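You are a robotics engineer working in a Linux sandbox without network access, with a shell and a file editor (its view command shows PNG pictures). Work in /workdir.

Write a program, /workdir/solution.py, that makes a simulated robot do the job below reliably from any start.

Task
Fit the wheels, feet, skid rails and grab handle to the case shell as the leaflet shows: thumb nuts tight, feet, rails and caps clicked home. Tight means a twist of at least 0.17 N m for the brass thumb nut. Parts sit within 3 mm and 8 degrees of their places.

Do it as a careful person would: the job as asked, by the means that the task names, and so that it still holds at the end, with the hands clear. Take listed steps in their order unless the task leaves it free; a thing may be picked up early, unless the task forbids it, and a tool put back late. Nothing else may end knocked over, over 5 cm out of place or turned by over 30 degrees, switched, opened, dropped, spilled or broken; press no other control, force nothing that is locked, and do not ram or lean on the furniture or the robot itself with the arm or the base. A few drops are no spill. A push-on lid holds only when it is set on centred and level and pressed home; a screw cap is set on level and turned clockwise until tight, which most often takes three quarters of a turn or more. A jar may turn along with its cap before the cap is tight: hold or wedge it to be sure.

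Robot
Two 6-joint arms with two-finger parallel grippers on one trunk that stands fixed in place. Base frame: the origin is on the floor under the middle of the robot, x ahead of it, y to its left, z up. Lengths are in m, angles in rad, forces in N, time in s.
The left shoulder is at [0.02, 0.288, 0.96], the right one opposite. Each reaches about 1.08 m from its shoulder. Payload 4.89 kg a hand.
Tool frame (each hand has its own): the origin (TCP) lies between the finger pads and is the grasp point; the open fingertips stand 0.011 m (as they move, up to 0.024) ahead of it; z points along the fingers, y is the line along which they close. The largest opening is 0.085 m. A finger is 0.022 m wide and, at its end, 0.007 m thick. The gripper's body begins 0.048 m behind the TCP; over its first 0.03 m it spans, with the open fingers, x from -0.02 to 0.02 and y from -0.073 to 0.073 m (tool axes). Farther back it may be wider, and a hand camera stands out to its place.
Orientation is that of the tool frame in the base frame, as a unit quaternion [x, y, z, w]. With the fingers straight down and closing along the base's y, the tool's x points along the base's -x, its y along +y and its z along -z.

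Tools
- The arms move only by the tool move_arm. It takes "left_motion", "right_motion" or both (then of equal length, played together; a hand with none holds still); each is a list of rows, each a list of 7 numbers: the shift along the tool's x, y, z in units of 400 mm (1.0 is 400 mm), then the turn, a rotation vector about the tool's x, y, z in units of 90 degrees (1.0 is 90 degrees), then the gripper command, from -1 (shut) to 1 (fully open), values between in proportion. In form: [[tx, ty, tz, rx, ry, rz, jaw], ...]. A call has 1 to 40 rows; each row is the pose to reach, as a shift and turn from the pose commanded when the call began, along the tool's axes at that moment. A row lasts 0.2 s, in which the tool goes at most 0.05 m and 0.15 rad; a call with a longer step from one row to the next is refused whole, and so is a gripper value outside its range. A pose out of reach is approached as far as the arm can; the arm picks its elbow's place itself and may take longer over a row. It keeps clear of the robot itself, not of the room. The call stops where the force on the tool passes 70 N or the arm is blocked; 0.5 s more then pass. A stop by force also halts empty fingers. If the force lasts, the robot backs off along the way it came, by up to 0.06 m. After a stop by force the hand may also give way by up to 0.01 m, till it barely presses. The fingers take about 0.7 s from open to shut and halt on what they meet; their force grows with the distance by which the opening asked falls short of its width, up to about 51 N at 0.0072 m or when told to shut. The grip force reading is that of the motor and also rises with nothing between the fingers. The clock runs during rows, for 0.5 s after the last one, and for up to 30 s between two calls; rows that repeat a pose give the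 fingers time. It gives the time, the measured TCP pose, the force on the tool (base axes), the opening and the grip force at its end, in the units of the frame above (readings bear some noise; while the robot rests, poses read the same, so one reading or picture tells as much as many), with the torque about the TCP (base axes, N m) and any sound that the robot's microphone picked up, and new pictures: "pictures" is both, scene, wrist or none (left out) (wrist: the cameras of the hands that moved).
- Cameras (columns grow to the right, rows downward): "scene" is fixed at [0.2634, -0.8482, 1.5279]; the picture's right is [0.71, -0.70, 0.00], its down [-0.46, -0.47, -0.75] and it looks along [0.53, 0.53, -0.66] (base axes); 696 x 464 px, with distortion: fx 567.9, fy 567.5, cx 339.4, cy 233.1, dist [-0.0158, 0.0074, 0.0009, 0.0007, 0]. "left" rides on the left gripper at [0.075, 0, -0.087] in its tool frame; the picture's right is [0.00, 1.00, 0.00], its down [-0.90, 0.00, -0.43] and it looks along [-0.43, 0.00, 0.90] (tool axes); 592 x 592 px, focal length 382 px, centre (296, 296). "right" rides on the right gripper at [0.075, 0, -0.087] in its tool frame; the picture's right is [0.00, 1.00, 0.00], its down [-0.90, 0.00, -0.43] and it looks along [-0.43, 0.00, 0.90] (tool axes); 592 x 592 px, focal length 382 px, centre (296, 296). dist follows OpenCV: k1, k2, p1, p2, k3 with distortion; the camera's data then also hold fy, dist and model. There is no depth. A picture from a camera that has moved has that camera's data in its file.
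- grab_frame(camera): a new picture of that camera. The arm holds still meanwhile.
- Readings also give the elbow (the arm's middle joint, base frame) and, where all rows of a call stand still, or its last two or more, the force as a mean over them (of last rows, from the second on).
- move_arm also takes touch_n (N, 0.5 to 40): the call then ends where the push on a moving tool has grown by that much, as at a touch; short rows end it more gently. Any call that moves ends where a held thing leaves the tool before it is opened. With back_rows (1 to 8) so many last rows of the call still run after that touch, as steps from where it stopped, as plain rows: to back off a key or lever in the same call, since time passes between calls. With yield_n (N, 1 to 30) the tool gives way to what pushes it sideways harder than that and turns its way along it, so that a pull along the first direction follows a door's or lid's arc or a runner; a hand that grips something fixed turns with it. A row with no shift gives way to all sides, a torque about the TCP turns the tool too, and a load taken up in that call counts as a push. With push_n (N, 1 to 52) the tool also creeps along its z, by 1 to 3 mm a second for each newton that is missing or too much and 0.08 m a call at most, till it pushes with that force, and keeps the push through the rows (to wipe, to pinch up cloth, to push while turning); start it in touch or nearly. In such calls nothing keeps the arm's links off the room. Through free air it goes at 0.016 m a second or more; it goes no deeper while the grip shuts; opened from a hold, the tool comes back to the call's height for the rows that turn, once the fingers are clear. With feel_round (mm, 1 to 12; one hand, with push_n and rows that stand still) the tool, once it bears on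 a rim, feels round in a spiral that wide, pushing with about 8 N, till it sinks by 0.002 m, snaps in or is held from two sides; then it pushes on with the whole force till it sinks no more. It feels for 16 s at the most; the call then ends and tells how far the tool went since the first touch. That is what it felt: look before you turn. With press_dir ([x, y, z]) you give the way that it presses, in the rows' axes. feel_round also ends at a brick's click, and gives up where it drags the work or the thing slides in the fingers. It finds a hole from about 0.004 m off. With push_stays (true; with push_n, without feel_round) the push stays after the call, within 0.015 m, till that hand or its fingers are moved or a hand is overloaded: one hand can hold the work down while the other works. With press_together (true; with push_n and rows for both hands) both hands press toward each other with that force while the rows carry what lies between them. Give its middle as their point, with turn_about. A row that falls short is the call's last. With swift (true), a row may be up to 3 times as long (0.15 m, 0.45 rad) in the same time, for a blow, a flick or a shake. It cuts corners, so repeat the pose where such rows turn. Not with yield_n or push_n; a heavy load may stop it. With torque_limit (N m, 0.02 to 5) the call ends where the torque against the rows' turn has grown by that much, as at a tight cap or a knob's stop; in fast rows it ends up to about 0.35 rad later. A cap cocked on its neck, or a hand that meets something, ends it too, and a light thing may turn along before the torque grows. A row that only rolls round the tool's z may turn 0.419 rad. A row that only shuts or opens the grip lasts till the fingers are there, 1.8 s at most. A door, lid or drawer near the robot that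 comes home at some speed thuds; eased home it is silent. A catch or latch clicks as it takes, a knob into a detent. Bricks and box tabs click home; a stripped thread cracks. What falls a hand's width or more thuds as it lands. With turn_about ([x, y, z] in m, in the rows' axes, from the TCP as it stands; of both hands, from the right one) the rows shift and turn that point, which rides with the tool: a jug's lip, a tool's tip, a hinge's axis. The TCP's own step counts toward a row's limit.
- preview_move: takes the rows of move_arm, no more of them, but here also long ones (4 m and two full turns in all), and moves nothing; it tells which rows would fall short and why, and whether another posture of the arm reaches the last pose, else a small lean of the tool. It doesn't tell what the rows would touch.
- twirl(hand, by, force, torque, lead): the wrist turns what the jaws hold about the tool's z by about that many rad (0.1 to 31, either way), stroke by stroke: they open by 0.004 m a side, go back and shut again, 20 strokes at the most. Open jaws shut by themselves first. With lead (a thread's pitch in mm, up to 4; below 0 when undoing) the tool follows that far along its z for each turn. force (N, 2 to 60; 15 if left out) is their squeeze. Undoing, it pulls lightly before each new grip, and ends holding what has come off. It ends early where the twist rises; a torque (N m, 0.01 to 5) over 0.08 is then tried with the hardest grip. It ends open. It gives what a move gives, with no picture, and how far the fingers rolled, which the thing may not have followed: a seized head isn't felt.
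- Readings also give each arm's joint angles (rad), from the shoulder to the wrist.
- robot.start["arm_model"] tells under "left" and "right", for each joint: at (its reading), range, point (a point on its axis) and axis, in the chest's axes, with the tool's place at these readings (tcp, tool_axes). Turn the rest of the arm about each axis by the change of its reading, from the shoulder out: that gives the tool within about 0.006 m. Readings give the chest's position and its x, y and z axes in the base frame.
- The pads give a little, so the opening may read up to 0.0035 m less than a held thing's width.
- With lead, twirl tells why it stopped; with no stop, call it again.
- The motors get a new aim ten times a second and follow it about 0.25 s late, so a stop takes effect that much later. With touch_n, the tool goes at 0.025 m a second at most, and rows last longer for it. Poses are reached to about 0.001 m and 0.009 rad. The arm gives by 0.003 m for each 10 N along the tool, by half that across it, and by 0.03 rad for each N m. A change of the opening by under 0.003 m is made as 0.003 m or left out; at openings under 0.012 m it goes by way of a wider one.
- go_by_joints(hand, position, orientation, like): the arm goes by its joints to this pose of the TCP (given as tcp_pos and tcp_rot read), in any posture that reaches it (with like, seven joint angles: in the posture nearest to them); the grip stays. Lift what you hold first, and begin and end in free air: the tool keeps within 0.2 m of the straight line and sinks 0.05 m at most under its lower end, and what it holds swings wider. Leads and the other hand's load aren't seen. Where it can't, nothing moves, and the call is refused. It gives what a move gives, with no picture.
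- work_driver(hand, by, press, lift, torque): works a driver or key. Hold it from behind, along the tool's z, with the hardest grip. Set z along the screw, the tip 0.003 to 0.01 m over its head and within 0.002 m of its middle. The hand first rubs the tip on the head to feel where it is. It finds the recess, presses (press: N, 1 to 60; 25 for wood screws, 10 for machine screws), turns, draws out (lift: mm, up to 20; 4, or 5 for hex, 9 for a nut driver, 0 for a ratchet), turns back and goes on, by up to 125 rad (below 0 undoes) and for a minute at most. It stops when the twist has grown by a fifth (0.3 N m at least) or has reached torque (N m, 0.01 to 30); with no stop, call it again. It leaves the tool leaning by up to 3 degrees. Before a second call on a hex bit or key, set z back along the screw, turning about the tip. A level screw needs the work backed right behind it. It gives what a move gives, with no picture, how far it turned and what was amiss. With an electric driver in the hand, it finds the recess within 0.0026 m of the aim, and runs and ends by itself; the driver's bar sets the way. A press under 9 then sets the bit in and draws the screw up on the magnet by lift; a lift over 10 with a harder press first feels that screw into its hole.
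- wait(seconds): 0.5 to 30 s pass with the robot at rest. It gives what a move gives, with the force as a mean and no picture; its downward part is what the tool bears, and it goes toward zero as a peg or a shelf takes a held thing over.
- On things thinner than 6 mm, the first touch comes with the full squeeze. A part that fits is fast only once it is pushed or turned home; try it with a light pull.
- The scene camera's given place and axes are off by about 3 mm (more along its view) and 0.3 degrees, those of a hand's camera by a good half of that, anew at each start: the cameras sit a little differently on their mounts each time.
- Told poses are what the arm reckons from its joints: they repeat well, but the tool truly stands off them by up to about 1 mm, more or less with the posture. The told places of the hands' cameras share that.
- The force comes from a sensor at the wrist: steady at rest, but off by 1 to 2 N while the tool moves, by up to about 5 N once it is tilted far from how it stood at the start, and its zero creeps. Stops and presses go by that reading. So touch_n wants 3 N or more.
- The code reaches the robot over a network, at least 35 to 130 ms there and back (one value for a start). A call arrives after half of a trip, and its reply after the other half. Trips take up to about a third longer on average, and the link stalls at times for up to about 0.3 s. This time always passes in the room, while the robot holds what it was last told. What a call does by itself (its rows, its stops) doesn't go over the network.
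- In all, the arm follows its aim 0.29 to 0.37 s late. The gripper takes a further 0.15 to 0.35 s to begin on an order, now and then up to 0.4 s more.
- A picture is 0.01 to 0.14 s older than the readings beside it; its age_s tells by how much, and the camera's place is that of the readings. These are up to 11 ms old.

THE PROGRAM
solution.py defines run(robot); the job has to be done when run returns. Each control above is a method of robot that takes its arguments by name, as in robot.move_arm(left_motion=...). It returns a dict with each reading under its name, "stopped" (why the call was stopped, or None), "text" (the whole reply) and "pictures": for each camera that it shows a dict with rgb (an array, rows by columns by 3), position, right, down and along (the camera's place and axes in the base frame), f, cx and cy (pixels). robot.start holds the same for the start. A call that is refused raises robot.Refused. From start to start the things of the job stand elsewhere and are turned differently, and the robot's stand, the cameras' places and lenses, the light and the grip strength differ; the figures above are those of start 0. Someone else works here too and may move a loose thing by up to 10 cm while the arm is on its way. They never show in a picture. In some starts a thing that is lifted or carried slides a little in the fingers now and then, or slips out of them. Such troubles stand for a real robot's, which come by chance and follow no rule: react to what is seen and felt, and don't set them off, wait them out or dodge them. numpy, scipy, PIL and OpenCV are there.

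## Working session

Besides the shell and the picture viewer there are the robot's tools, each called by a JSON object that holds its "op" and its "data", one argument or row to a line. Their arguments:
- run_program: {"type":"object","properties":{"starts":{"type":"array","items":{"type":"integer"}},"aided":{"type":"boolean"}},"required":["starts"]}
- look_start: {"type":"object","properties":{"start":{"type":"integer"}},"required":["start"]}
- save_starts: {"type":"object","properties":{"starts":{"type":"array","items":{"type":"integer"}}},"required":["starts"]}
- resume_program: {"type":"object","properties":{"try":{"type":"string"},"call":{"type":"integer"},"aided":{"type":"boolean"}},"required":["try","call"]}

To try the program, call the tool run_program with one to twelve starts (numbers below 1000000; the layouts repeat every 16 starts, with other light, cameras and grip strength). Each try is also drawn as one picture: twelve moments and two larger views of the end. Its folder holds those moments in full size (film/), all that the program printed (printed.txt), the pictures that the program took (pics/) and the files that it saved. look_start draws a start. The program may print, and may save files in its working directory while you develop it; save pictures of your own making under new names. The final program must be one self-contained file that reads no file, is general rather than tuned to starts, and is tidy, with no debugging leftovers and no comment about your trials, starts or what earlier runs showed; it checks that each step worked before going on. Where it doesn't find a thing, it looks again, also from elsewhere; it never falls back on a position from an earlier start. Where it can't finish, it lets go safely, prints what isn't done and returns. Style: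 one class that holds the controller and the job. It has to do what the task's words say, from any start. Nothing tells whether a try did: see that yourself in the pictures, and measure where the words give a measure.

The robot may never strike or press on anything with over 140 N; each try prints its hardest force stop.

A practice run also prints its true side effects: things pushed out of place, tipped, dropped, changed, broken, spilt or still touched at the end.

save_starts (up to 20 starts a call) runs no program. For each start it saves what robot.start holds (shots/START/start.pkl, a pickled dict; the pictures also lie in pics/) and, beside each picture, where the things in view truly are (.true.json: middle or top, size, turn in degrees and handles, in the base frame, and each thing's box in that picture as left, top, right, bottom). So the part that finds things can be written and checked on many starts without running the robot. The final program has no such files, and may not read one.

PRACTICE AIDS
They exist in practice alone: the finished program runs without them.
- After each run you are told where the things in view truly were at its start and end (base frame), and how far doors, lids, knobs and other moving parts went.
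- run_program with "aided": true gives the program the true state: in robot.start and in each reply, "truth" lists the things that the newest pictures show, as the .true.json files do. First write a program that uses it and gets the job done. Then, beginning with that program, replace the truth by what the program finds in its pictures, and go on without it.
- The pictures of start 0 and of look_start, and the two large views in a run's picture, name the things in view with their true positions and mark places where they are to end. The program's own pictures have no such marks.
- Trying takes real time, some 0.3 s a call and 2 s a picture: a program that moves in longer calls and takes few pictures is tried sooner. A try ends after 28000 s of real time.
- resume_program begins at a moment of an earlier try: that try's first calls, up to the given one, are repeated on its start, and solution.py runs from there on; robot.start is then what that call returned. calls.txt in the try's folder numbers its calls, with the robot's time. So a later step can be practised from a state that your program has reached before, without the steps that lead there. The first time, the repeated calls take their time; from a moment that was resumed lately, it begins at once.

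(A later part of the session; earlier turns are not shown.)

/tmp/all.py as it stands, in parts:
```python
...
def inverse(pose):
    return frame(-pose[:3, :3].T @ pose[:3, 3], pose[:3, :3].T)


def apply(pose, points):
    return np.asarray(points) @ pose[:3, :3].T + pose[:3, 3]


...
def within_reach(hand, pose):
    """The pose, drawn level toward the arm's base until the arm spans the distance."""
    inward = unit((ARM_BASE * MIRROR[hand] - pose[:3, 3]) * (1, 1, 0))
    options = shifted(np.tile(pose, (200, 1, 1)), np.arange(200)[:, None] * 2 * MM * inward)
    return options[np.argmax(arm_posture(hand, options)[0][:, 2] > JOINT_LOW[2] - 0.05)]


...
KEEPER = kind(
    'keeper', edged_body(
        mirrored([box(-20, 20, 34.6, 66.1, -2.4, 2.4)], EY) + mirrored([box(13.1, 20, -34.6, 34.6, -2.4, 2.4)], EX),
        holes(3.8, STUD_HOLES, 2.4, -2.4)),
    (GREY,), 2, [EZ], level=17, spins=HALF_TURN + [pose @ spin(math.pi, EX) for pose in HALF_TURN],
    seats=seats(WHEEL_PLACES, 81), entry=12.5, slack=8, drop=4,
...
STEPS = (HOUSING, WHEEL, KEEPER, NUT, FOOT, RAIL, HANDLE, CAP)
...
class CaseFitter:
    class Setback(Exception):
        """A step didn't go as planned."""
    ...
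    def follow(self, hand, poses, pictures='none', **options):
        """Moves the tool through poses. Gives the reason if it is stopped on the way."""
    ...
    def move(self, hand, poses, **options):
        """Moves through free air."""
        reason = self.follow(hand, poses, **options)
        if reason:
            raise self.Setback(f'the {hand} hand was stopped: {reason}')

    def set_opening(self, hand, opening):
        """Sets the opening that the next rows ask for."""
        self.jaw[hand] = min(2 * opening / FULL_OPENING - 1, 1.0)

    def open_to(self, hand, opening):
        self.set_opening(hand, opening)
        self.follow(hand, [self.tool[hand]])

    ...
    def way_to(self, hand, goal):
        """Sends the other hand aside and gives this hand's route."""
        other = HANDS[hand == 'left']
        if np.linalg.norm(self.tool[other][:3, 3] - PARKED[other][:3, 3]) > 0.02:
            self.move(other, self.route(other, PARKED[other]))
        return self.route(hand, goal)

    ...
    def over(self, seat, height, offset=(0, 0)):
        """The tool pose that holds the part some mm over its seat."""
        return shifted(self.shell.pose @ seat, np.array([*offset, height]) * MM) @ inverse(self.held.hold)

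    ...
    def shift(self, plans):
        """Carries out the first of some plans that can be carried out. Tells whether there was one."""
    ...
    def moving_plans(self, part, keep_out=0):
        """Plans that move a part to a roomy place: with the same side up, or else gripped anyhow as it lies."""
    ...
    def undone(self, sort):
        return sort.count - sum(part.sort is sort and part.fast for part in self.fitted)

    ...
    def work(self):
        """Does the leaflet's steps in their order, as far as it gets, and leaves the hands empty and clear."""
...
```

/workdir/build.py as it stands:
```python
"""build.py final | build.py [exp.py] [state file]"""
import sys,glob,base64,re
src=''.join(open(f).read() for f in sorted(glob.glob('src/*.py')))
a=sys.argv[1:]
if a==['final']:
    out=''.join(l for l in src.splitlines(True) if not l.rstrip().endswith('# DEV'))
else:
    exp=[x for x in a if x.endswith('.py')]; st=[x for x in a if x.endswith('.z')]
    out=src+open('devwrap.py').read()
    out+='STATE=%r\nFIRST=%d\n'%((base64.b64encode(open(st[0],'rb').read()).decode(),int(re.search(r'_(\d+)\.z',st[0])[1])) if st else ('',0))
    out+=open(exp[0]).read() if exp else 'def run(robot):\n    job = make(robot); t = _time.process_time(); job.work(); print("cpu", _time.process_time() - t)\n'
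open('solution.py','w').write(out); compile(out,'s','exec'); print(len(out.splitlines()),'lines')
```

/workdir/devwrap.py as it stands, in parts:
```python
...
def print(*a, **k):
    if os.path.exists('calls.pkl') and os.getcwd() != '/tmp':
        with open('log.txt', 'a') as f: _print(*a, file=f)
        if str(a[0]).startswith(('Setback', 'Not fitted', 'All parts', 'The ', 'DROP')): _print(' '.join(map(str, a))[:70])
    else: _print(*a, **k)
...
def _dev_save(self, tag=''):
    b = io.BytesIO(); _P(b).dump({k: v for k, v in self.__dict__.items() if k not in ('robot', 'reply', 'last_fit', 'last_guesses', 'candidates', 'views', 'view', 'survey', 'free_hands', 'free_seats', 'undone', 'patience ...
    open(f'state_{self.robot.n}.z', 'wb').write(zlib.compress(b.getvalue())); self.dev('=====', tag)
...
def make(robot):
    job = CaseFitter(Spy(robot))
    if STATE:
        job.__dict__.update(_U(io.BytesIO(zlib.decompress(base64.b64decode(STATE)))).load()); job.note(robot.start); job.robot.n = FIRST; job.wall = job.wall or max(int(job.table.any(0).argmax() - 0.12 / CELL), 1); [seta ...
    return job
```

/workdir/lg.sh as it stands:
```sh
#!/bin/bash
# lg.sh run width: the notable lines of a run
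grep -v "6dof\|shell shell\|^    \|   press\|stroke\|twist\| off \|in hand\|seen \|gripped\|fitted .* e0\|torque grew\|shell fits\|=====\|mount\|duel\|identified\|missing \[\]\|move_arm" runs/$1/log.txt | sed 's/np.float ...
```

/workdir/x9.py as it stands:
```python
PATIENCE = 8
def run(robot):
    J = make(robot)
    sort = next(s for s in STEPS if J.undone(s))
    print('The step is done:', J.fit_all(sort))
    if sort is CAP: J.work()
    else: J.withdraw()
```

{"op": "resume_program", "data": {
  "try": "035_start83",
  "call": 150,
  "aided": true
}}

```text
start 83: the program ran to its end; ended at 1064 s after 103 calls; force stops 0; side effects: none; picture: runs/038_start83/film.png
truly, at the start (base frame, m): teal case shell middle [0.807, -0.113, 0.785], turned -87.0 degrees; black wheel housing middle [0.723, 0.142, 0.759], turned -86.0 degrees; orange case wheel middle [0.878, -0.349, 0.78], turned 178.0 degrees; grey axle keeper middle [0.894, 0.218, 0.759], turned -90.0 degrees; black wheel housing middle [0.713, 0.222, 0.759], turned -102.0 degrees; orange case wheel middle [0.875, -0.439, 0.78], turned 178.0 degrees; grey axle keeper middle [0.893, 0.128, 0.759], turned -90.0 degrees; black grab handle middle [0.753, -0.44, 0.757], turned 135.0 degrees; black case foot middle [0.976, -0.199, 0.754], turned -106.0 degrees; grey skid rail middle [0.95, 0.337, 0.748], turned -116.0 degrees; red handle cap middle [0.654, -0.314, 0.747], turned 74.0 degrees; black case foot middle [1.03, -0.54, 0.754], turned -53.0 degrees; grey skid rail middle [0.734, 0.349, 0.748], turned 33.0 degrees; red handle cap middle [0.754, -0.324, 0.747], turned -115.0 degrees; brass thumb nut middle [0.783, -0.565, 0.746], turned -18.0 degrees; brass thumb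 nut middle [0.719, -0.545, 0.746], turned -30.0 degrees
truly, at the end (base frame, m): teal case shell middle [0.731, -0.171, 0.785], turned -98.0 degrees; black wheel housing middle [0.74, -0.31, 0.799], turned -98.0 degrees; orange case wheel middle [0.777, -0.041, 0.814], turned -8.0 degrees; grey axle keeper middle [0.739, -0.309, 0.821], turned -98.0 degrees; black wheel housing middle [0.777, -0.041, 0.799], turned -98.0 degrees; orange case wheel middle [0.74, -0.309, 0.814], turned 172.0 degrees; grey axle keeper middle [0.777, -0.041, 0.821], turned -98.0 degrees; black grab handle middle [0.753, -0.44, 0.757], turned 135.0 degrees; black case foot middle [0.976, -0.199, 0.754], turned -106.0 degrees; grey skid rail middle [0.95, 0.337, 0.748], turned -116.0 degrees; red handle cap middle [0.712, -0.656, 0.747], turned 30.0 degrees; black case foot middle [1.03, -0.54, 0.754], turned -53.0 degrees; grey skid rail middle [0.734, 0.349, 0.748], turned 33.0 degrees; red handle cap middle [0.808, -0.656, 0.747], turned 157.0 degrees; brass thumb nut middle [0.783, -0.565, 0.746], turned -18.0 degrees; brass thumb nut middle [0.719, -0.545, 0.746], turned -30.0 degrees
Setback: the thumb nut has moved
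The step is done: True
```

```bash
cd /workdir; ./lg.sh $(ls runs | tail -1) 150 | grep -v "near \|down to"; ls runs/035_start68/*.z | sort -t_ -k3 -n | tail -4
```

```text
[150 0s] berth [ 0.73 -0.17] -98.251 7.622 ['cap', 'cap', 'thumb nut']
[150 0s] shift cap right 0.001 from [ 0. -0.  1.] to [0. 0. 1.] tilt 0.0
[158 636s] set down cap [ 0.71 -0.66  0.74] [0. 0. 1.] -1.5 -0.013
[164 654s] identify cap [ 0.71 -0.66  0.75] => 0.86/0.88 [0. 0. 1.] | 0.70/0.70[ 1. -0. -0.] 0.67/0.66[ 1.  0. -0.]
[164 654s] berth [ 0.73 -0.17] -98.251 5.622 ['cap', 'thumb nut']
[164 654s] shift cap right 0.012 from [-0.  0.  1.] to [0. 0. 1.] tilt 0.0
[174 705s] set down cap [ 0.81 -0.66  0.74] [0. 0. 1.] -1.303 0.217
[180 721s] identify cap [ 0.81 -0.66  0.75] => 0.84/0.86 [ 0. -0.  1.] | 0.68/0.68[ 1. -0.  0.] 0.78/0.67[ 0. -0. -1.]
[180 721s] berth [ 0.73 -0.17] -98.251 3.622 ['thumb nut']
[180 721s] shift thumb nut right 0.0 from [-0. -0.  1.] to [0. 0. 1.] tilt 0.0
Setback: the thumb nut has moved
[195 804s] missing [('thumb nut', 1)]
[199 827s] identify thumb nut [ 0.66 -0.32  0.75] => 0.87/0.88 [ 0. -0.  1.] | 0.72/0.64[ 0.  0. -1.] 0.72/0.64[ 0.  0. -1.]
[199 827s] berth [ 0.73 -0.17] -98.184 3.622 ['thumb nut']
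[199 827s] shift thumb nut right 0.001 from [ 0. -0.  1.] to [0. 0. 1.] tilt 0.0
[207 878s] set down thumb nut [ 0.68 -0.48  0.74] [0. 0. 1.] -1.5 0.042
[213 895s] identify thumb nut [ 0.68 -0.48  0.75] => 0.86/0.86 [-0. -0.  1.] | 0.71/0.60[-0. -0. -1.] 0.70/0.60[ 0.  0. -1.]
[213 895s] berth [ 0.73 -0.17] -98.184 1.622 []
[219 942s] slid None
[222 949s] shift keeper left 1.168 from [0. 0. 1.] to [0. 0. 1.] tilt 0.0
[230 980s] set down keeper [0.71 0.1  0.74] [0. 0. 1.] -1.5 -0.041
[235 996s] identify keeper [0.71 0.1  0.74] => 0.85/0.84 [0. 0. 1.] | 0.55/0.43[-0.8  0.   0.6] 0.51/0.26[-0.6 -0.  -0.8]
[235 996s] plan keeper right 0.403 lean 0.0
[247 1051s] down keeper None [0.   0.02 4.29]
The step is done: True
runs/035_start68/state_539.z
runs/035_start68/state_552.z
runs/035_start68/state_610.z
runs/035_start68/state_633.z
```

```bash
cd /workdir; python build.py x9.py runs/035_start68/state_552.z
```

```text
2097 lines
```

{"op": "resume_program", "data": {
  "try": "035_start68",
  "call": 552,
  "aided": true
}}

```text
start 68: the program ran to its end; ended at 1844 s after 54 calls; force stops 0; side effects: none; picture: runs/039_start68/film.png
truly, at the start (base frame, m): teal case shell middle [0.85, -0.046, 0.785], turned -84.0 degrees; black wheel housing middle [0.674, -0.049, 0.759], turned 0.0 degrees; orange case wheel middle [0.943, -0.309, 0.78], turned -174.0 degrees; grey axle keeper middle [0.91, 0.285, 0.759], turned -90.0 degrees; black wheel housing middle [1.002, 0.37, 0.759], turned 86.0 degrees; orange case wheel middle [0.952, -0.398, 0.78], turned -174.0 degrees; grey axle keeper middle [0.91, 0.195, 0.759], turned -90.0 degrees; black grab handle middle [0.743, -0.544, 0.757], turned 58.0 degrees; black case foot middle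 [0.834, -0.479, 0.754], turned -115.0 degrees; grey skid rail middle [0.739, 0.312, 0.748], turned -69.0 degrees; red handle cap middle [1.002, -0.233, 0.747], turned -98.0 degrees; black case foot middle [1.04, -0.416, 0.754], turned 85.0 degrees; grey skid rail middle [0.776, 0.421, 0.748], turned -98.0 degrees; red handle cap middle [0.691, -0.353, 0.747], turned -83.0 degrees; brass thumb nut middle [0.703, -0.149, 0.746], turned -174.0 degrees; brass thumb nut middle [0.75, -0.406, 0.746], turned 106.0 degrees
truly, at the end (base frame, m): teal case shell middle [0.731, -0.071, 0.785], turned -88.0 degrees; black wheel housing middle [0.755, 0.065, 0.799], turned 91.0 degrees; orange case wheel middle [0.756, 0.065, 0.814], turned -178.0 degrees; grey axle keeper middle [0.755, 0.065, 0.821], turned -89.0 degrees; black wheel housing middle [0.763, -0.205, 0.799], turned 92.0 degrees; orange case wheel middle [0.763, -0.205, 0.814], turned -178.0 degrees; grey axle keeper middle [0.763, -0.205, 0.821], turned -88.0 degrees; black grab handle middle [0.664, -0.073, 0.797], turned 91.0 degrees; black case foot middle [0.651, 0.062, 0.813], turned 103.0 degrees; grey skid rail middle [0.757, 0.002, 0.788], turned -88.0 degrees; red handle cap middle [0.665, -0.127, 0.794], turned -34.0 degrees; black case foot middle [0.659, -0.208, 0.813], turned -84.0 degrees; grey skid rail middle [0.761, -0.142, 0.788], turned -88.0 degrees; red handle cap middle [0.662, -0.019, 0.794], turned 10.0 degrees; brass thumb nut middle [0.815, -0.203, 0.83], turned -42.0 degrees; brass thumb nut middle [0.703, 0.064, 0.83], turned -54.0 degrees
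The step is done: True
All parts are fitted.
```

```bash
cd /workdir; grep "press\|heard\|down cap\|All\|Not" runs/$(ls runs | tail -1)/log.txt | sed 's/np.float64//g' | cut -c1-130
```

```text
[564 1741s] down cap stopped in row 5 TOUCH [ 0.23 -0.56  2.34]
[567 1746s] press way cap right ((1.5707963267948966), (0, 4, 0.5)) 0.62
[569 1751s]    press [0.5 0.2 0. ] [ 0.38 -0.3   2.71] False
[570 1752s]    press [-0.4  0.   5.6] [ 0.58 -0.2   2.51] False
[571 1752s]    press [-1.5 -0.2  9.3] [0.78 0.   2.41] False
[572 1753s]    press [-0.4  0.2 12.8] [ 0.58 -0.1   2.31] False
[573 1754s]    press [-1.7 -0.1 18.2] [0.58 0.   2.21] False
  [574] move_arm: heard: snap
[574 1755s]    press [-3.6 -0.3 21.4] [0.48 0.1  1.31] True
[575 1757s] pressed cap True 1.311
[587 1789s] down cap stopped in row 6 TOUCH [-0.32 -0.1   2.66]
[590 1794s] press way cap right ((-1.5707963267948966), (0, 0, 0)) 0.453
[592 1799s]    press [0.4 0.4 1.7] [ 0.55 -0.33  2.51] False
[593 1800s]    press [-0.1  0.2  5.2] [ 0.65 -0.33  2.41] False
[594 1801s]    press [ 0.3 -0.4 11. ] [ 0.55 -0.13  2.31] False
[595 1802s]    press [-2.8 -0.7 15.8] [ 0.75 -0.03  2.21] False
[596 1803s]    press [-2.9 -1.2 21.6] [0.65 0.07 2.01] False
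[597 1804s]    press [-3.  -0.1 25.7] [0.75 0.07 2.01] False
  [598] move_arm: heard: snap
[598 1805s]    press [-5.6 -2.7 29.2] [ 0.55 -0.23  1.01] True
[599 1806s] pressed cap True 1.011
All parts are fitted.
```

```bash
cd /workdir; for r in runs/035_*; do echo -n "${r:14}: "; grep -h "\] identify \(handle\|wheel\|keeper\)" $r/log.txt | sed -E 's/.*identify ([a-z]+) .* => [0-9.]+\/[0-9.-]+ (\[[^]]*\]).*/\1\2/; s/ +/ /g' | tr '\n' ' ' | cut -c1-260; echo; done; time timeout 560 python t9.py 2000 260 housing keeper keeper thumb_nut thumb_nut foot rail handle cap
```

```text
64: keeper[ 0.51 -0.01 0.86] keeper[ 0. -0. 1.] 

65: wheel[0.71 0.07 0.7 ] wheel[ 1. -0. 0.] keeper[ 0. -0. 1.] handle[-0. -0. 1.] 

67: keeper[ 0. -0. -1.] handle[-0. -1. -0.07] handle[ 0. -0. 1.] handle[ 0.63 -0.41 0.66] 

68: wheel[ 0.08 -0.99 0.12] keeper[ 0. -0. -1.] handle[-0. 0. 1.] 

72: handle[ 0. -0. 1.] keeper[ 0. -0. -1.] handle[-0. 0. 1.] handle[-0. -0. -1.] handle[ 0. -0. 1.] 

75: wheel[ 1. 0. -0.] keeper[ 0. -0. 1.] handle[0. 0. 1.] handle[-0. -0. 1.] 

77: wheel[-0.29 -0.08 -0.95] wheel[1. 0. 0.] keeper[-0.24 -0.22 0.94] keeper[ 0. -0. 1.] handle[ 0. -0. 1.] 

80: wheel[ 0.11 -0.23 0.97] wheel[-0.5 0.87 -0. ] keeper[-0. 0. 1.] handle[-0. -0. 1.] 

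82: wheel[ 0.97 -0.26 0. ] keeper[-0. 0. 1.] handle[-0. -0. 1.] handle[ 0. -0. 1.] 

83: wheel[ 0.89 -0.11 -0.44] wheel[-0.87 0.5 0. ] keeper[0. 0. 1.] 

ok   2072 82/88 keeper up[-0. -0. 1.] sh[-195. 55. 2.] d0.72: | fit other | rail l w16 [001.] | cap r w18 [001.] | thum r w24 [001.] | foot r w28 [ 1. 0 -0.1] | slide [ 0. -120.] -0 | keep l w40 [001.] 45s
ok   2094 68/12 housing up[-0.4 -0.1 -0.9] sh[-203. -4. 32.] d0.81: | fit other | thum r w24 [001.] | thum r w24 [001.] | slide [-120. -60.] 0 | hous l w56R [-0.4 -0.1 -0.9] | hous r w40 [01. 0.] 24s
FAIL 2107 81/311 thumb nut up[1. 0. 0.] sh[ 29. -466. 12.] d1.25: | STUCK no way to bring the thumb nut to its seat 7s
FAIL 2118 74/150 keeper up[-0.8 -0.1 -0.5] sh[-95. 5. 62.] d0.74: | STUCK no way to bring the keeper to its seat 6s
cap 20101300010110000002111000033
foot 022011110011011100011111111
handle 212012010020202010000002100201102
housing 301220402500402300200
keeper 10002112401100100060100X13110000002022021110000000100000
rail 0020002210000200000001000100000
thumb nut 110100021000000010110100000X10304211122101101000101201010001001
real	4m51.965s
user	9m29.239s
sys	0m8.113s
```

```bash
cd /workdir; cat > x6.py <<'E'
def run(robot):
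    J = make(robot)
    rng = np.random.default_rng(int(robot.start['left_tcp_pos'][0] * 1e4) + 1)
    todo = {s.name: int(rng.random() < 0.45) for s in STEPS}
    bar = [int(rng.random() < 0.5)]
    real, bring = J.insert, J.bring_on
    def insert(seat):
        part = J.held
        if not todo.get(part.sort.name): return real(seat)
        if rng.random() < 0.3 and J.undone(part.sort) > 1: return real(seat)
        todo[part.sort.name] -= 1
        hand = part.hand
        way = J.way_to(hand, within_reach(hand, J.over(seat, part.sort.entry + 40)))
        way = way[:max(3, int(len(way) * rng.uniform(0.4, 0.9)))]
        J.move(hand, way)
        print('DROP', part.sort.name, apply(inverse(J.shell.pose) @ J.tool[hand] @ part.hold, (0, 0, 0)))
        J.open_to(hand, part.width + 0.02)
        J.set_opening(hand, 0); J.follow(hand, [J.tool[hand]])
        raise J.Setback('dropped on purpose')
    def bring_on(parts):
        if parts[0].sort is KEEPER and bar[0]:
            bar[0] = 0; keep = KEEPER.grips; KEEPER.grips = keep[2:]
            try:
                print('The bar grip from the rack', J.shift(J.moving_plans(parts[0])))
                print('The bar grip from the table', J.shift(J.moving_plans(J.loose[-1])))
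            finally: KEEPER.grips = keep
            return True
        return bring(parts)
    J.insert, J.bring_on = insert, bring_on
    J.work()
E
sed -i "s/'patience', 'insert')/'patience', 'insert', 'bring_on')/" devwrap.py; python build.py x6.py
```

```text
2120 lines
```

{"op": "run_program", "data": {
  "starts": [66,69,70,71,73,74,76,78,79,81],
  "aided": true
}}

```text
start 66: the program ran to its end; ended at 3863 s after 1062 calls; force stops 0; side effects: none; picture: runs/040_start66/film.png
truly, at the start (base frame, m): teal case shell middle [0.816, 0.004, 0.785], turned -9.0 degrees; black wheel housing middle [0.726, 0.239, 0.759], turned -105.0 degrees; orange case wheel middle [1.052, -0.233, 0.78], turned -179.0 degrees; grey axle keeper middle [0.911, 0.303, 0.759], turned -84.0 degrees; black wheel housing middle [0.907, 0.404, 0.759], turned 91.0 degrees; orange case wheel middle [1.054, -0.323, 0.78], turned -179.0 degrees; grey axle keeper middle [0.921, 0.213, 0.759], turned -84.0 degrees; black grab handle middle [0.725, -0.344, 0.757], turned 89.0 degrees; black case foot middle [0.828, -0.371, 0.754], turned 21.0 degrees; grey skid rail middle [0.681, 0.339, 0.748], turned 72.0 degrees; red handle cap middle [0.675, -0.162, 0.747], turned -101.0 degrees; black case foot middle [0.844, -0.225, 0.754], turned -137.0 degrees; grey skid rail middle [0.714, 0.469, 0.748], turned 64.0 degrees; red handle cap middle [0.918, -0.223, 0.747], turned -8.0 degrees; brass thumb nut middle [0.909, -0.495, 0.746], turned -101.0 degrees; brass thumb nut middle [0.953, -0.36, 0.746], turned 79.0 degrees
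truly, at the end (base frame, m): teal case shell middle [0.742, 0.061, 0.785], turned -74.0 degrees; black wheel housing middle [0.807, -0.061, 0.799], turned -73.0 degrees; orange case wheel middle [0.73, 0.198, 0.814], turned -164.0 degrees; grey axle keeper middle [0.807, -0.061, 0.821], turned 106.0 degrees; black wheel housing middle [0.73, 0.198, 0.799], turned -74.0 degrees; orange case wheel middle [0.807, -0.061, 0.814], turned -163.0 degrees; grey axle keeper middle [0.73, 0.198, 0.821], turned -73.0 degrees; black grab handle middle [0.677, 0.042, 0.797], turned -73.0 degrees; black case foot middle [0.707, -0.09, 0.813], turned 27.0 degrees; grey skid rail middle [0.789, 0.0, 0.788], turned 106.0 degrees; black case foot middle [0.631, 0.169, 0.813], turned 137.0 degrees; grey skid rail middle [0.748, 0.138, 0.788], turned 106.0 degrees; red handle cap middle [0.902, -0.089, 0.749], turned 141.0 degrees; brass thumb nut middle [0.68, 0.183, 0.83], turned 118.0 degrees; brass thumb nut middle [0.857, -0.046, 0.83], turned 114.0 degrees; brass thumb nut middle [0.757, -0.076, 0.83], turned -142.0 degrees
Setback: the housing has moved
DROP keeper [-0.15  0.15  0.14]
Setback: dropped on purpose
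Setback: the keeper is not where it was
DROP thumb nut [0.43 0.02 0.13]
Setback: dropped on purpose
DROP foot [ 0.19 -0.03  0.13]
Setback: dropped on purpose
DROP rail [-0.19  0.04  0.13]
Setback: dropped on purpose
DROP handle [ 0.05 -0.06  0.14]
Setback: dropped on purpose
DROP cap [0.2  0.06 0.14]
Setback: dropped on purpose
Setback: the fingers met something beside the cap
Setback: the fingers met something beside the cap
Setback: the fingers met something beside the cap
Setback: the fingers met something beside the cap
Setback: the fingers met something beside the cap
Setback: the fingers met something beside the cap
Setback: the fingers met something beside the cap
Setback: the fingers met something beside the cap
Setback: the fingers met something beside the cap
Setback: the fingers met something beside the cap
Setback: the fingers met something beside the cap
Setback: the fingers met something beside the cap
Setback: the fingers met something beside the cap
Setback: the fingers met something beside the cap
Setback: the fingers met something beside the cap
Setback: the fingers met something beside the cap
Setback: the fingers met something beside the cap
Setback: the fingers met something beside the cap
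Setback: the fingers met something beside the cap
Not fitted: 1 x cap

start 69: the program ran to its end; ended at 2040 s after 454 calls; force stops 0; side effects: tr wheel1 on the floor; picture: runs/040_start69/film.png
truly, at the start (base frame, m): teal case shell middle [0.825, -0.05, 0.785], turned -90.0 degrees; black wheel housing middle [0.715, 0.219, 0.759], turned -133.0 degrees; orange case wheel middle [0.929, -0.302, 0.78], turned 163.0 degrees; grey axle keeper middle [0.926, 0.277, 0.759], turned -97.0 degrees; black wheel housing middle [0.711, 0.463, 0.759], turned -23.0 degrees; orange case wheel middle [0.902, -0.388, 0.78], turned 163.0 degrees; grey axle keeper middle [0.916, 0.188, 0.759], turned -97.0 degrees; black grab handle middle [0.85, -0.509, 0.757], turned -41.0 degrees; black case foot middle [0.694, -0.366, 0.754], turned 12.0 degrees; grey skid rail middle [0.759, 0.331, 0.748], turned -86.0 degrees; red handle cap middle [0.662, -0.258, 0.747], turned 106.0 degrees; black case foot middle [0.788, -0.357, 0.754], turned 77.0 degrees; grey skid rail middle [0.961, 0.395, 0.748], turned -65.0 degrees; red handle cap middle [0.735, -0.421, 0.747], turned -148.0 degrees; brass thumb nut middle [0.686, -0.094, 0.746], turned -44.0 degrees; brass thumb nut middle [1.034, -0.294, 0.746], turned 128.0 degrees
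truly, at the end (base frame, m): teal case shell middle [0.733, -0.071, 0.785], turned -88.0 degrees; black wheel housing middle [0.767, -0.205, 0.799], turned 93.0 degrees; orange case wheel middle [0.768, -0.205, 0.814], turned -177.0 degrees; grey axle keeper middle [0.926, 0.277, 0.759], turned -97.0 degrees; black wheel housing middle [0.754, 0.065, 0.799], turned -88.0 degrees; grey axle keeper middle [0.918, 0.189, 0.759], turned -102.0 degrees; black grab handle middle [0.85, -0.509, 0.757], turned -41.0 degrees; black case foot middle [0.694, -0.366, 0.754], turned 12.0 degrees; grey skid rail middle [0.759, 0.331, 0.748], turned -86.0 degrees; red handle cap middle [0.776, -0.592, 0.747], turned 77.0 degrees; black case foot middle [0.788, -0.357, 0.754], turned 77.0 degrees; grey skid rail middle [0.961, 0.395, 0.748], turned -65.0 degrees; red handle cap middle [0.735, -0.421, 0.747], turned -148.0 degrees; brass thumb nut middle [0.713, -0.512, 0.746], turned -87.0 degrees; brass thumb nut middle [1.034, -0.294, 0.746], turned 128.0 degrees; brass thumb nut middle [1.105, -0.369, 0.746], turned 78.0 degrees
DROP housing [-0.22 -0.04  0.14]
Setback: dropped on purpose
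Setback: a part slipped from the right hand
DROP wheel [0.26 0.12 0.14]
Setback: dropped on purpose
Setback: no wheel is to be seen
Setback: no wheel is to be seen
Setback: no wheel is to be seen
Setback: no wheel is to be seen
Setback: no wheel is to be seen
Setback: no wheel is to be seen
Setback: no wheel is to be seen
Setback: no wheel is to be seen
Setback: no wheel is to be seen
Setback: no wheel is to be seen
Setback: no wheel is to be seen
Setback: no wheel is to be seen
Setback: no wheel is to be seen
Setback: no wheel is to be seen
Setback: no wheel is to be seen
Setback: no wheel is to be seen
Setback: no wheel is to be seen
Setback: no wheel is to be seen
Setback: no wheel is to be seen
Setback: no wheel is to be seen
Not fitted: 1 x wheel, 2 x keeper, 4 x thumb nut, 2 x foot, 2 x rail,

start 70: the program ran to its end; ended at 1942 s after 642 calls; force stops 0; side effects: none; picture: runs/040_start70/film.png
truly, at the start (base frame, m): teal case shell middle [0.839, -0.051, 0.785], turned -84.0 degrees; black wheel housing middle [0.676, 0.11, 0.759], turned -6.0 degrees; orange case wheel middle [0.928, -0.3, 0.78], turned -179.0 degrees; grey axle keeper middle [0.915, 0.282, 0.759], turned -90.0 degrees; black wheel housing middle [0.844, 0.462, 0.759], turned 55.0 degrees; orange case wheel middle [0.93, -0.39, 0.78], turned -179.0 degrees; grey axle keeper middle [0.916, 0.192, 0.759], turned -90.0 degrees; black grab handle middle [0.686, -0.423, 0.757], turned 76.0 degrees; black case foot middle [0.83, -0.438, 0.754], turned -7.0 degrees; grey skid rail middle [0.698, 0.303, 0.748], turned -80.0 degrees; red handle cap middle [0.781, -0.547, 0.747], turned 23.0 degrees; black case foot middle [1.005, -0.304, 0.754], turned 84.0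 degrees; grey skid rail middle [0.729, 0.244, 0.748], turned -101.0 degrees; red handle cap middle [0.802, -0.312, 0.747], turned -50.0 degrees; brass thumb nut middle [0.661, -0.222, 0.746], turned 176.0 degrees; brass thumb nut middle [0.746, -0.32, 0.746], turned 40.0 degrees
truly, at the end (base frame, m): teal case shell middle [0.719, -0.07, 0.785], turned -87.0 degrees; black wheel housing middle [0.753, -0.204, 0.799], turned -87.0 degrees; orange case wheel middle [0.753, -0.204, 0.814], turned -177.0 degrees; grey axle keeper middle [0.752, -0.204, 0.821], turned -88.0 degrees; black wheel housing middle [0.741, 0.066, 0.799], turned 92.0 degrees; orange case wheel middle [0.741, 0.065, 0.814], turned -178.0 degrees; grey axle keeper middle [0.741, 0.066, 0.821], turned -88.0 degrees; black grab handle middle [0.652, -0.073, 0.797], turned 93.0 degrees; black case foot middle [0.637, 0.061, 0.813], turned -83.0 degrees; grey skid rail middle [0.744, 0.003, 0.788], turned -87.0 degrees; red handle cap middle [0.649, -0.019, 0.794], turned 130.0 degrees; black case foot middle [0.649, -0.208, 0.813], turned 109.0 degrees; grey skid rail middle [0.75, -0.141, 0.788], turned -88.0 degrees; red handle cap middle [0.653, -0.127, 0.794], turned -37.0 degrees; brass thumb nut middle [0.701, -0.206, 0.83], turned -87.0 degrees; brass thumb nut middle [0.689, 0.064, 0.83], turned -133.0 degrees
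Setback: the thumb nut has moved
The bar grip from the rack True
The bar grip from the table True
DROP cap [0.16 0.05 0.14]
Setback: dropped on purpose
All parts are fitted.

start 71: the program ran to its end; ended at 2324 s after 717 calls; force stops 0; side effects: none; picture: runs/040_start71/film.png
truly, at the start (base frame, m): teal case shell middle [0.797, -0.094, 0.785], turned 173.0 degrees; black wheel housing middle [0.701, 0.138, 0.759], turned 63.0 degrees; orange case wheel middle [0.933, -0.395, 0.78], turned -157.0 degrees; grey axle keeper middle [0.996, 0.219, 0.759], turned -106.0 degrees; black wheel housing middle [0.797, 0.254, 0.759], turned 122.0 degrees; orange case wheel middle [0.969, -0.478, 0.78], turned -157.0 degrees; grey axle keeper middle [0.971, 0.133, 0.759], turned -106.0 degrees; black grab handle middle [0.648, -0.332, 0.757], turned 103.0 degrees; black case foot middle [0.827, -0.453, 0.754], turned -3.0 degrees; grey skid rail middle [0.88, 0.438, 0.748], turned -142.0 degrees; red handle cap middle [0.984, -0.284, 0.747], turned 76.0 degrees; black case foot middle [0.866, -0.278, 0.754], turned 116.0 degrees; grey skid rail middle [0.68, 0.34, 0.748], turned -6.0 degrees; red handle cap middle [0.732, -0.478, 0.747], turned 82.0 degrees; brass thumb nut middle [1.024, -0.097, 0.746], turned 42.0 degrees; brass thumb nut middle [0.679, -0.493, 0.746], turned -139.0 degrees
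truly, at the end (base frame, m): teal case shell middle [0.739, -0.01, 0.785], turned 95.0 degrees; black wheel housing middle [0.698, 0.122, 0.799], turned -85.0 degrees; orange case wheel middle [0.725, -0.147, 0.814], turned -175.0 degrees; grey axle keeper middle [0.699, 0.122, 0.821], turned 95.0 degrees; black wheel housing middle [0.725, -0.148, 0.799], turned 95.0 degrees; orange case wheel middle [0.698, 0.121, 0.814], turned 5.0 degrees; grey axle keeper middle [0.724, -0.147, 0.821], turned -85.0 degrees; black grab handle middle [0.807, -0.003, 0.797], turned -85.0 degrees; black case foot middle [0.828, -0.137, 0.813], turned 105.0 degrees; grey skid rail middle [0.705, 0.059, 0.788], turned -85.0 degrees; red handle cap middle [0.812, -0.058, 0.794], turned 154.0 degrees; black case foot middle [0.802, 0.131, 0.813], turned 39.0 degrees; grey skid rail middle [0.718, -0.084, 0.788], turned -85.0 degrees; red handle cap middle [0.802, 0.05, 0.794], turned -163.0 degrees; brass thumb nut middle [0.751, 0.127, 0.83], turned 7.0 degrees; brass thumb nut middle [0.672, -0.152, 0.83], turned 50.0 degrees
DROP housing [-0.07 -0.14  0.13]
Setback: dropped on purpose
DROP wheel [-0.16 -0.    0.14]
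Setback: dropped on purpose
The bar grip from the rack True
The bar grip from the table True
DROP keeper [-0.13  0.03  0.13]
Setback: dropped on purpose
DROP foot [-0.17 -0.08  0.09]
Setback: dropped on purpose
DROP cap [ 0.01 -0.08  0.12]
Setback: dropped on purpose
All parts are fitted.

start 73: the program ran to its end; ended at 2455 s after 780 calls; force stops 0; side effects: none; picture: runs/040_start73/film.png
truly, at the start (base frame, m): teal case shell middle [0.899, 0.003, 0.785], turned 90.0 degrees; black wheel housing middle [0.654, 0.118, 0.759], turned 9.0 degrees; orange case wheel middle [0.928, -0.239, 0.78], turned -171.0 degrees; grey axle keeper middle [0.939, 0.333, 0.759], turned -87.0 degrees; black wheel housing middle [0.714, 0.31, 0.759], turned 84.0 degrees; orange case wheel middle [0.942, -0.328, 0.78], turned -171.0 degrees; grey axle keeper middle [0.943, 0.243, 0.759], turned -87.0 degrees; black grab handle middle [0.793, -0.325, 0.757], turned 41.0 degrees; black case foot middle [0.625, -0.135, 0.754], turned 61.0 degrees; grey skid rail middle [0.736, 0.196, 0.748], turned 164.0 degrees; red handle cap middle [0.755, -0.508, 0.747], turned 137.0 degrees; black case foot middle [0.876, -0.446, 0.754], turned -152.0 degrees; grey skid rail middle [0.893, 0.493, 0.748], turned 147.0 degrees; red handle cap middle [1.028, -0.201, 0.747], turned 141.0 degrees; brass thumb nut middle [0.67, -0.035, 0.746], turned -84.0 degrees; brass thumb nut middle [0.737, -0.19, 0.746], turned -159.0 degrees
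truly, at the end (base frame, m): teal case shell middle [0.772, -0.018, 0.785], turned 106.0 degrees; black wheel housing middle [0.781, -0.155, 0.799], turned -74.0 degrees; orange case wheel middle [0.781, -0.155, 0.814], turned -164.0 degrees; grey axle keeper middle [0.708, 0.105, 0.821], turned -74.0 degrees; black wheel housing middle [0.708, 0.105, 0.799], turned 106.0 degrees; orange case wheel middle [0.709, 0.104, 0.814], turned 17.0 degrees; grey axle keeper middle [0.781, -0.155, 0.821], turned -74.0 degrees; black grab handle middle [0.837, 0.0, 0.797], turned 106.0 degrees; black case foot middle [0.882, -0.127, 0.813], turned -86.0 degrees; grey skid rail middle [0.764, -0.095, 0.788], turned 106.0 degrees; red handle cap middle [0.852, -0.051, 0.794], turned -102.0 degrees; black case foot middle [0.808, 0.133, 0.813], turned -72.0 degrees; grey skid rail middle [0.725, 0.044, 0.788], turned 106.0 degrees; red handle cap middle [0.822, 0.053, 0.794], turned -100.0 degrees; brass thumb nut middle [0.758, 0.119, 0.83], turned 79.0 degrees; brass thumb nut middle [0.831, -0.141, 0.83], turned 34.0 degrees
DROP wheel [-0.19 -0.02  0.15]
Setback: dropped on purpose
DROP keeper [-0.03 -0.09  0.13]
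Setback: dropped on purpose
Setback: the fingers missed the keeper
Setback: a part slipped from the right hand
Setback: the thumb nut is not in the fingers
Setback: the thumb nut is not at its seat
DROP rail [ 0.3  -0.05  0.13]
Setback: dropped on purpose
All parts are fitted.

start 74: the program ran to its end; ended at 2315 s after 745 calls; force stops 1, the hardest at 84 N; side effects: none; picture: runs/040_start74/film.png
truly, at the start (base frame, m): teal case shell middle [0.866, -0.056, 0.785], turned 94.0 degrees; black wheel housing middle [0.758, 0.187, 0.759], turned -83.0 degrees; orange case wheel middle [0.937, -0.336, 0.78], turned -157.0 degrees; grey axle keeper middle [0.955, 0.313, 0.759], turned -93.0 degrees; black wheel housing middle [0.765, 0.265, 0.759], turned -88.0 degrees; orange case wheel middle [0.972, -0.419, 0.78], turned -157.0 degrees; grey axle keeper middle [0.95, 0.223, 0.759], turned -93.0 degrees; black grab handle middle [0.707, -0.31, 0.757], turned -167.0 degrees; black case foot middle [0.832, -0.332, 0.754], turned 122.0 degrees; grey skid rail middle [0.695, 0.314, 0.748], turned -92.0 degrees; red handle cap middle [0.924, -0.544, 0.747], turned -8.0 degrees; black case foot middle [1.014, -0.207, 0.754], turned -92.0 degrees; grey skid rail middle [0.75, 0.371, 0.748], turned -93.0 degrees; red handle cap middle [0.811, -0.546, 0.747], turned -92.0 degrees; brass thumb nut middle [0.684, -0.226, 0.746], turned 63.0 degrees; brass thumb nut middle [0.807, -0.491, 0.746], turned -3.0 degrees
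truly, at the end (base frame, m): teal case shell middle [0.728, 0.004, 0.785], turned 93.0 degrees; black wheel housing middle [0.708, -0.132, 0.799], turned -87.0 degrees; orange case wheel middle [0.708, -0.132, 0.814], turned -176.0 degrees; grey axle keeper middle [0.708, -0.133, 0.821], turned -87.0 degrees; black wheel housing middle [0.693, 0.137, 0.799], turned -87.0 degrees; orange case wheel middle [0.693, 0.137, 0.814], turned 4.0 degrees; grey axle keeper middle [0.693, 0.137, 0.821], turned -87.0 degrees; black grab handle middle [0.796, 0.007, 0.797], turned -87.0 degrees; black case foot middle [0.812, -0.127, 0.813], turned -58.0 degrees; grey skid rail middle [0.697, 0.074, 0.788], turned -87.0 degrees; red handle cap middle [0.793, 0.061, 0.794], turned 103.0 degrees; black case foot middle [0.797, 0.143, 0.813], turned -50.0 degrees; grey skid rail middle [0.704, -0.07, 0.788], turned -87.0 degrees; red handle cap middle [0.799, -0.046, 0.794], turned 16.0 degrees; brass thumb nut middle [0.76, -0.13, 0.83], turned -120.0 degrees; brass thumb nut middle [0.656, -0.135, 0.83], turned -175.0 degrees
Setback: the housing has moved
DROP wheel [0.11 0.   0.14]
Setback: dropped on purpose
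The bar grip from the rack True
The bar grip from the table True
DROP keeper [ 0.14 -0.04  0.14]
Setback: dropped on purpose
Setback: the keeper is not at its seat
Setback: the fingers missed the keeper
Setback: a part slipped from the left hand
All parts are fitted.

start 76: the program ran to its end; ended at 2031 s after 669 calls; force stops 0; side effects: none; picture: runs/040_start76/film.png
truly, at the start (base frame, m): teal case shell middle [0.841, -0.064, 0.785], turned -86.0 degrees; black wheel housing middle [0.681, 0.071, 0.759], turned 7.0 degrees; orange case wheel middle [0.937, -0.315, 0.78], turned 180.0 degrees; grey axle keeper middle [1.03, 0.279, 0.759], turned -98.0 degrees; black wheel housing middle [0.844, 0.268, 0.759], turned -106.0 degrees; orange case wheel middle [0.937, -0.405, 0.78], turned 180.0 degrees; grey axle keeper middle [1.018, 0.189, 0.759], turned -98.0 degrees; black grab handle middle [0.701, -0.555, 0.757], turned -156.0 degrees; black case foot middle [0.663, -0.113, 0.754], turned 108.0 degrees; grey skid rail middle [0.766, 0.343, 0.748], turned -102.0 degrees; red handle cap middle [0.655, -0.283, 0.747], turned -24.0 degrees; black case foot middle [0.807, -0.303, 0.754], turned 112.0 degrees; grey skid rail middle [0.765, 0.498, 0.748], turned -16.0 degrees; red handle cap middle [0.702, -0.364, 0.747], turned -155.0 degrees; brass thumb nut middle [1.007, -0.499, 0.746], turned 33.0 degrees; brass thumb nut middle [0.743, -0.311, 0.746], turned 145.0 degrees
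truly, at the end (base frame, m): teal case shell middle [0.727, -0.064, 0.785], turned -89.0 degrees; black wheel housing middle [0.758, -0.198, 0.799], turned -88.0 degrees; orange case wheel middle [0.759, -0.198, 0.814], turned -178.0 degrees; grey axle keeper middle [0.752, 0.071, 0.821], turned -89.0 degrees; black wheel housing middle [0.752, 0.072, 0.799], turned -89.0 degrees; orange case wheel middle [0.753, 0.072, 0.814], turned -179.0 degrees; grey axle keeper middle [0.757, -0.198, 0.821], turned -89.0 degrees; black grab handle middle [0.659, -0.065, 0.797], turned -88.0 degrees; black case foot middle [0.648, 0.069, 0.813], turned 133.0 degrees; grey skid rail middle [0.753, 0.009, 0.788], turned -89.0 degrees; red handle cap middle [0.66, -0.119, 0.794], turned 92.0 degrees; black case foot middle [0.654, -0.201, 0.813], turned 103.0 degrees; grey skid rail middle [0.756, -0.135, 0.788], turned -88.0 degrees; red handle cap middle [0.658, -0.011, 0.794], turned -51.0 degrees; brass thumb nut middle [0.804, 0.073, 0.83], turned -158.0 degrees; brass thumb nut middle [0.706, -0.199, 0.83], turned -49.0 degrees
DROP housing [0.08 0.01 0.13]
Setback: dropped on purpose
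DROP thumb nut [0.18 0.1  0.13]
Setback: dropped on purpose
DROP handle [ 0.15 -0.02  0.14]
Setback: dropped on purpose
All parts are fitted.

start 78: the program ran to its end; ended at 2210 s after 685 calls; force stops 0; side effects: none; picture: runs/040_start78/film.png
truly, at the start (base frame, m): teal case shell middle [0.848, -0.048, 0.785], turned 91.0 degrees; black wheel housing middle [0.731, 0.196, 0.759], turned -80.0 degrees; orange case wheel middle [0.938, -0.289, 0.78], turned -172.0 degrees; grey axle keeper middle [0.897, 0.312, 0.759], turned -81.0 degrees; black wheel housing middle [0.667, 0.472, 0.759], turned 166.0 degrees; orange case wheel middle [0.951, -0.378, 0.78], turned -172.0 degrees; grey axle keeper middle [0.911, 0.223, 0.759], turned -81.0 degrees; black grab handle middle [0.684, -0.416, 0.757], turned -104.0 degrees; black case foot middle [0.714, -0.552, 0.754], turned -54.0 degrees; grey skid rail middle [0.71, 0.318, 0.748], turned -107.0 degrees; red handle cap middle [0.826, -0.483, 0.747], turned 95.0 degrees; black case foot middle [0.704, -0.242, 0.754], turned -86.0 degrees; grey skid rail middle [0.792, 0.443, 0.748], turned 96.0 degrees; red handle cap middle [0.641, -0.281, 0.747], turned -129.0 degrees; brass thumb nut middle [0.936, -0.492, 0.746], turned -22.0 degrees; brass thumb nut middle [0.773, -0.378, 0.746], turned -104.0 degrees
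truly, at the end (base frame, m): teal case shell middle [0.737, -0.031, 0.785], turned 89.0 degrees; black wheel housing middle [0.713, 0.104, 0.799], turned -91.0 degrees; orange case wheel middle [0.706, -0.165, 0.814], turned -2.0 degrees; grey axle keeper middle [0.711, 0.104, 0.821], turned -91.0 degrees; black wheel housing middle [0.705, -0.165, 0.799], turned -91.0 degrees; orange case wheel middle [0.712, 0.105, 0.814], turned 179.0 degrees; grey axle keeper middle [0.706, -0.165, 0.821], turned -91.0 degrees; black grab handle middle [0.805, -0.032, 0.797], turned -91.0 degrees; black case foot middle [0.81, -0.167, 0.813], turned -46.0 degrees; grey skid rail middle [0.707, -0.102, 0.788], turned -91.0 degrees; red handle cap middle [0.806, 0.022, 0.794], turned -163.0 degrees; black case foot middle [0.816, 0.103, 0.813], turned 63.0 degrees; grey skid rail middle [0.711, 0.042, 0.788], turned 89.0 degrees; red handle cap middle [0.804, -0.086, 0.794], turned 112.0 degrees; brass thumb nut middle [0.758, -0.166, 0.83], turned 165.0 degrees; brass thumb nut middle [0.764, 0.104, 0.83], turned 78.0 degrees
Setback: the housing has moved
DROP housing [0.17 0.03 0.13]
Setback: dropped on purpose
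DROP wheel [-0.14  0.03  0.14]
Setback: dropped on purpose
DROP handle [-0.16 -0.07  0.15]
Setback: dropped on purpose
DROP cap [-0.1  -0.04  0.13]
Setback: dropped on purpose
All parts are fitted.

start 79: the program ran to its end; ended at 2488 s after 792 calls; force stops 0; side effects: none; picture: runs/040_start79/film.png
truly, at the start (base frame, m): teal case shell middle [0.813, -0.04, 0.785], turned 180.0 degrees; black wheel housing middle [0.719, 0.122, 0.759], turned 84.0 degrees; orange case wheel middle [1.048, -0.286, 0.78], turned 167.0 degrees; grey axle keeper middle [0.941, 0.289, 0.759], turned -87.0 degrees; black wheel housing middle [0.93, 0.434, 0.759], turned -131.0 degrees; orange case wheel middle [1.027, -0.374, 0.78], turned 167.0 degrees; grey axle keeper middle [0.945, 0.199, 0.759], turned -87.0 degrees; black grab handle middle [0.683, -0.34, 0.757], turned -91.0 degrees; black case foot middle [0.933, -0.438, 0.754], turned 75.0 degrees; grey skid rail middle [0.699, 0.294, 0.748], turned 77.0 degrees; red handle cap middle [0.76, -0.204, 0.747], turned 164.0 degrees; black case foot middle [0.832, -0.212, 0.754], turned -120.0 degrees; grey skid rail middle [0.748, 0.416, 0.748], turned -13.0 degrees; red handle cap middle [0.747, -0.33, 0.747], turned 140.0 degrees; brass thumb nut middle [0.95, -0.193, 0.746], turned 105.0 degrees; brass thumb nut middle [0.656, -0.219, 0.746], turned -105.0 degrees
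truly, at the end (base frame, m): teal case shell middle [0.732, -0.004, 0.785], turned 103.0 degrees; black wheel housing middle [0.674, 0.121, 0.799], turned -77.0 degrees; orange case wheel middle [0.674, 0.122, 0.814], turned -167.0 degrees; grey axle keeper middle [0.735, -0.142, 0.821], turned -77.0 degrees; black wheel housing middle [0.736, -0.141, 0.799], turned -77.0 degrees; orange case wheel middle [0.736, -0.141, 0.814], turned -167.0 degrees; grey axle keeper middle [0.674, 0.122, 0.821], turned -77.0 degrees; black grab handle middle [0.798, 0.012, 0.797], turned 103.0 degrees; black case foot middle [0.837, -0.118, 0.813], turned 101.0 degrees; grey skid rail middle [0.688, 0.06, 0.788], turned 103.0 degrees; red handle cap middle [0.81, -0.041, 0.794], turned -146.0 degrees; black case foot middle [0.775, 0.145, 0.813], turned -73.0 degrees; grey skid rail middle [0.721, -0.08, 0.788], turned -77.0 degrees; red handle cap middle [0.786, 0.064, 0.794], turned -113.0 degrees; brass thumb nut middle [0.623, 0.11, 0.83], turned 100.0 degrees; brass thumb nut middle [0.685, -0.153, 0.829], turned -68.0 degrees
DROP housing [-0.09 -0.03  0.13]
Setback: dropped on purpose
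The bar grip from the rack True
Setback: the fingers missed the keeper
Setback: the fingers missed the keeper
DROP thumb nut [-0.33  0.09  0.13]
Setback: dropped on purpose
DROP foot [-0.16 -0.07  0.14]
Setback: dropped on purpose
Setback: a part slipped from the right hand
All parts are fitted.

start 81: the program ran to its end; ended at 2148 s after 715 calls; force stops 0; side effects: none; picture: runs/040_start81/film.png
truly, at the start (base frame, m): teal case shell middle [0.827, -0.063, 0.785], turned 86.0 degrees; black wheel housing middle [0.799, 0.168, 0.759], turned 93.0 degrees; orange case wheel middle [0.968, -0.313, 0.78], turned 166.0 degrees; grey axle keeper middle [0.954, 0.268, 0.759], turned -90.0 degrees; black wheel housing middle [0.771, 0.267, 0.759], turned -98.0 degrees; orange case wheel middle [0.946, -0.401, 0.78], turned 166.0 degrees; grey axle keeper middle [0.954, 0.178, 0.759], turned -90.0 degrees; black grab handle middle [0.725, -0.356, 0.757], turned -82.0 degrees; black case foot middle [0.827, -0.287, 0.754], turned -162.0 degrees; grey skid rail middle [1.019, 0.386, 0.748], turned 72.0 degrees; red handle cap middle [0.961, -0.514, 0.747], turned -10.0 degrees; black case foot middle [0.844, -0.361, 0.754], turned 142.0 degrees; grey skid rail middle [0.844, 0.442, 0.748], turned 97.0 degrees; red handle cap middle [0.826, -0.42, 0.747], turned -164.0 degrees; brass thumb nut middle [1.096, -0.429, 0.746], turned 162.0 degrees; brass thumb nut middle [0.869, -0.445, 0.746], turned -91.0 degrees
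truly, at the end (base frame, m): teal case shell middle [0.785, -0.061, 0.785], turned 97.0 degrees; black wheel housing middle [0.741, 0.069, 0.799], turned 97.0 degrees; orange case wheel middle [0.741, 0.07, 0.814], turned -173.0 degrees; grey axle keeper middle [0.74, 0.07, 0.821], turned -83.0 degrees; black wheel housing middle [0.773, -0.198, 0.799], turned 97.0 degrees; orange case wheel middle [0.773, -0.198, 0.814], turned -173.0 degrees; grey axle keeper middle [0.773, -0.199, 0.821], turned -83.0 degrees; black grab handle middle [0.852, -0.053, 0.797], turned 97.0 degrees; black case foot middle [0.844, 0.082, 0.813], turned 16.0 degrees; grey skid rail middle [0.765, -0.136, 0.788], turned -83.0 degrees; red handle cap middle [0.846, 0.0, 0.794], turned 99.0 degrees; black case foot middle [0.876, -0.186, 0.813], turned -81.0 degrees; grey skid rail middle [0.749, 0.007, 0.788], turned 97.0 degrees; red handle cap middle [0.859, -0.107, 0.794], turned -37.0 degrees; brass thumb nut middle [0.793, 0.076, 0.829], turned 159.0 degrees; brass thumb nut middle [0.69, 0.063, 0.83], turned 167.0 degrees
DROP housing [0.25 0.05 0.13]
Setback: dropped on purpose
DROP keeper [ 0.28 -0.19  0.14]
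Setback: dropped on purpose
DROP thumb nut [-0.34  0.05  0.13]
Setback: dropped on purpose
DROP foot [ 0.15 -0.04  0.15]
Setback: dropped on purpose
DROP rail [ 0.02 -0.08  0.15]
Setback: dropped on purpose
All parts are fitted.
```

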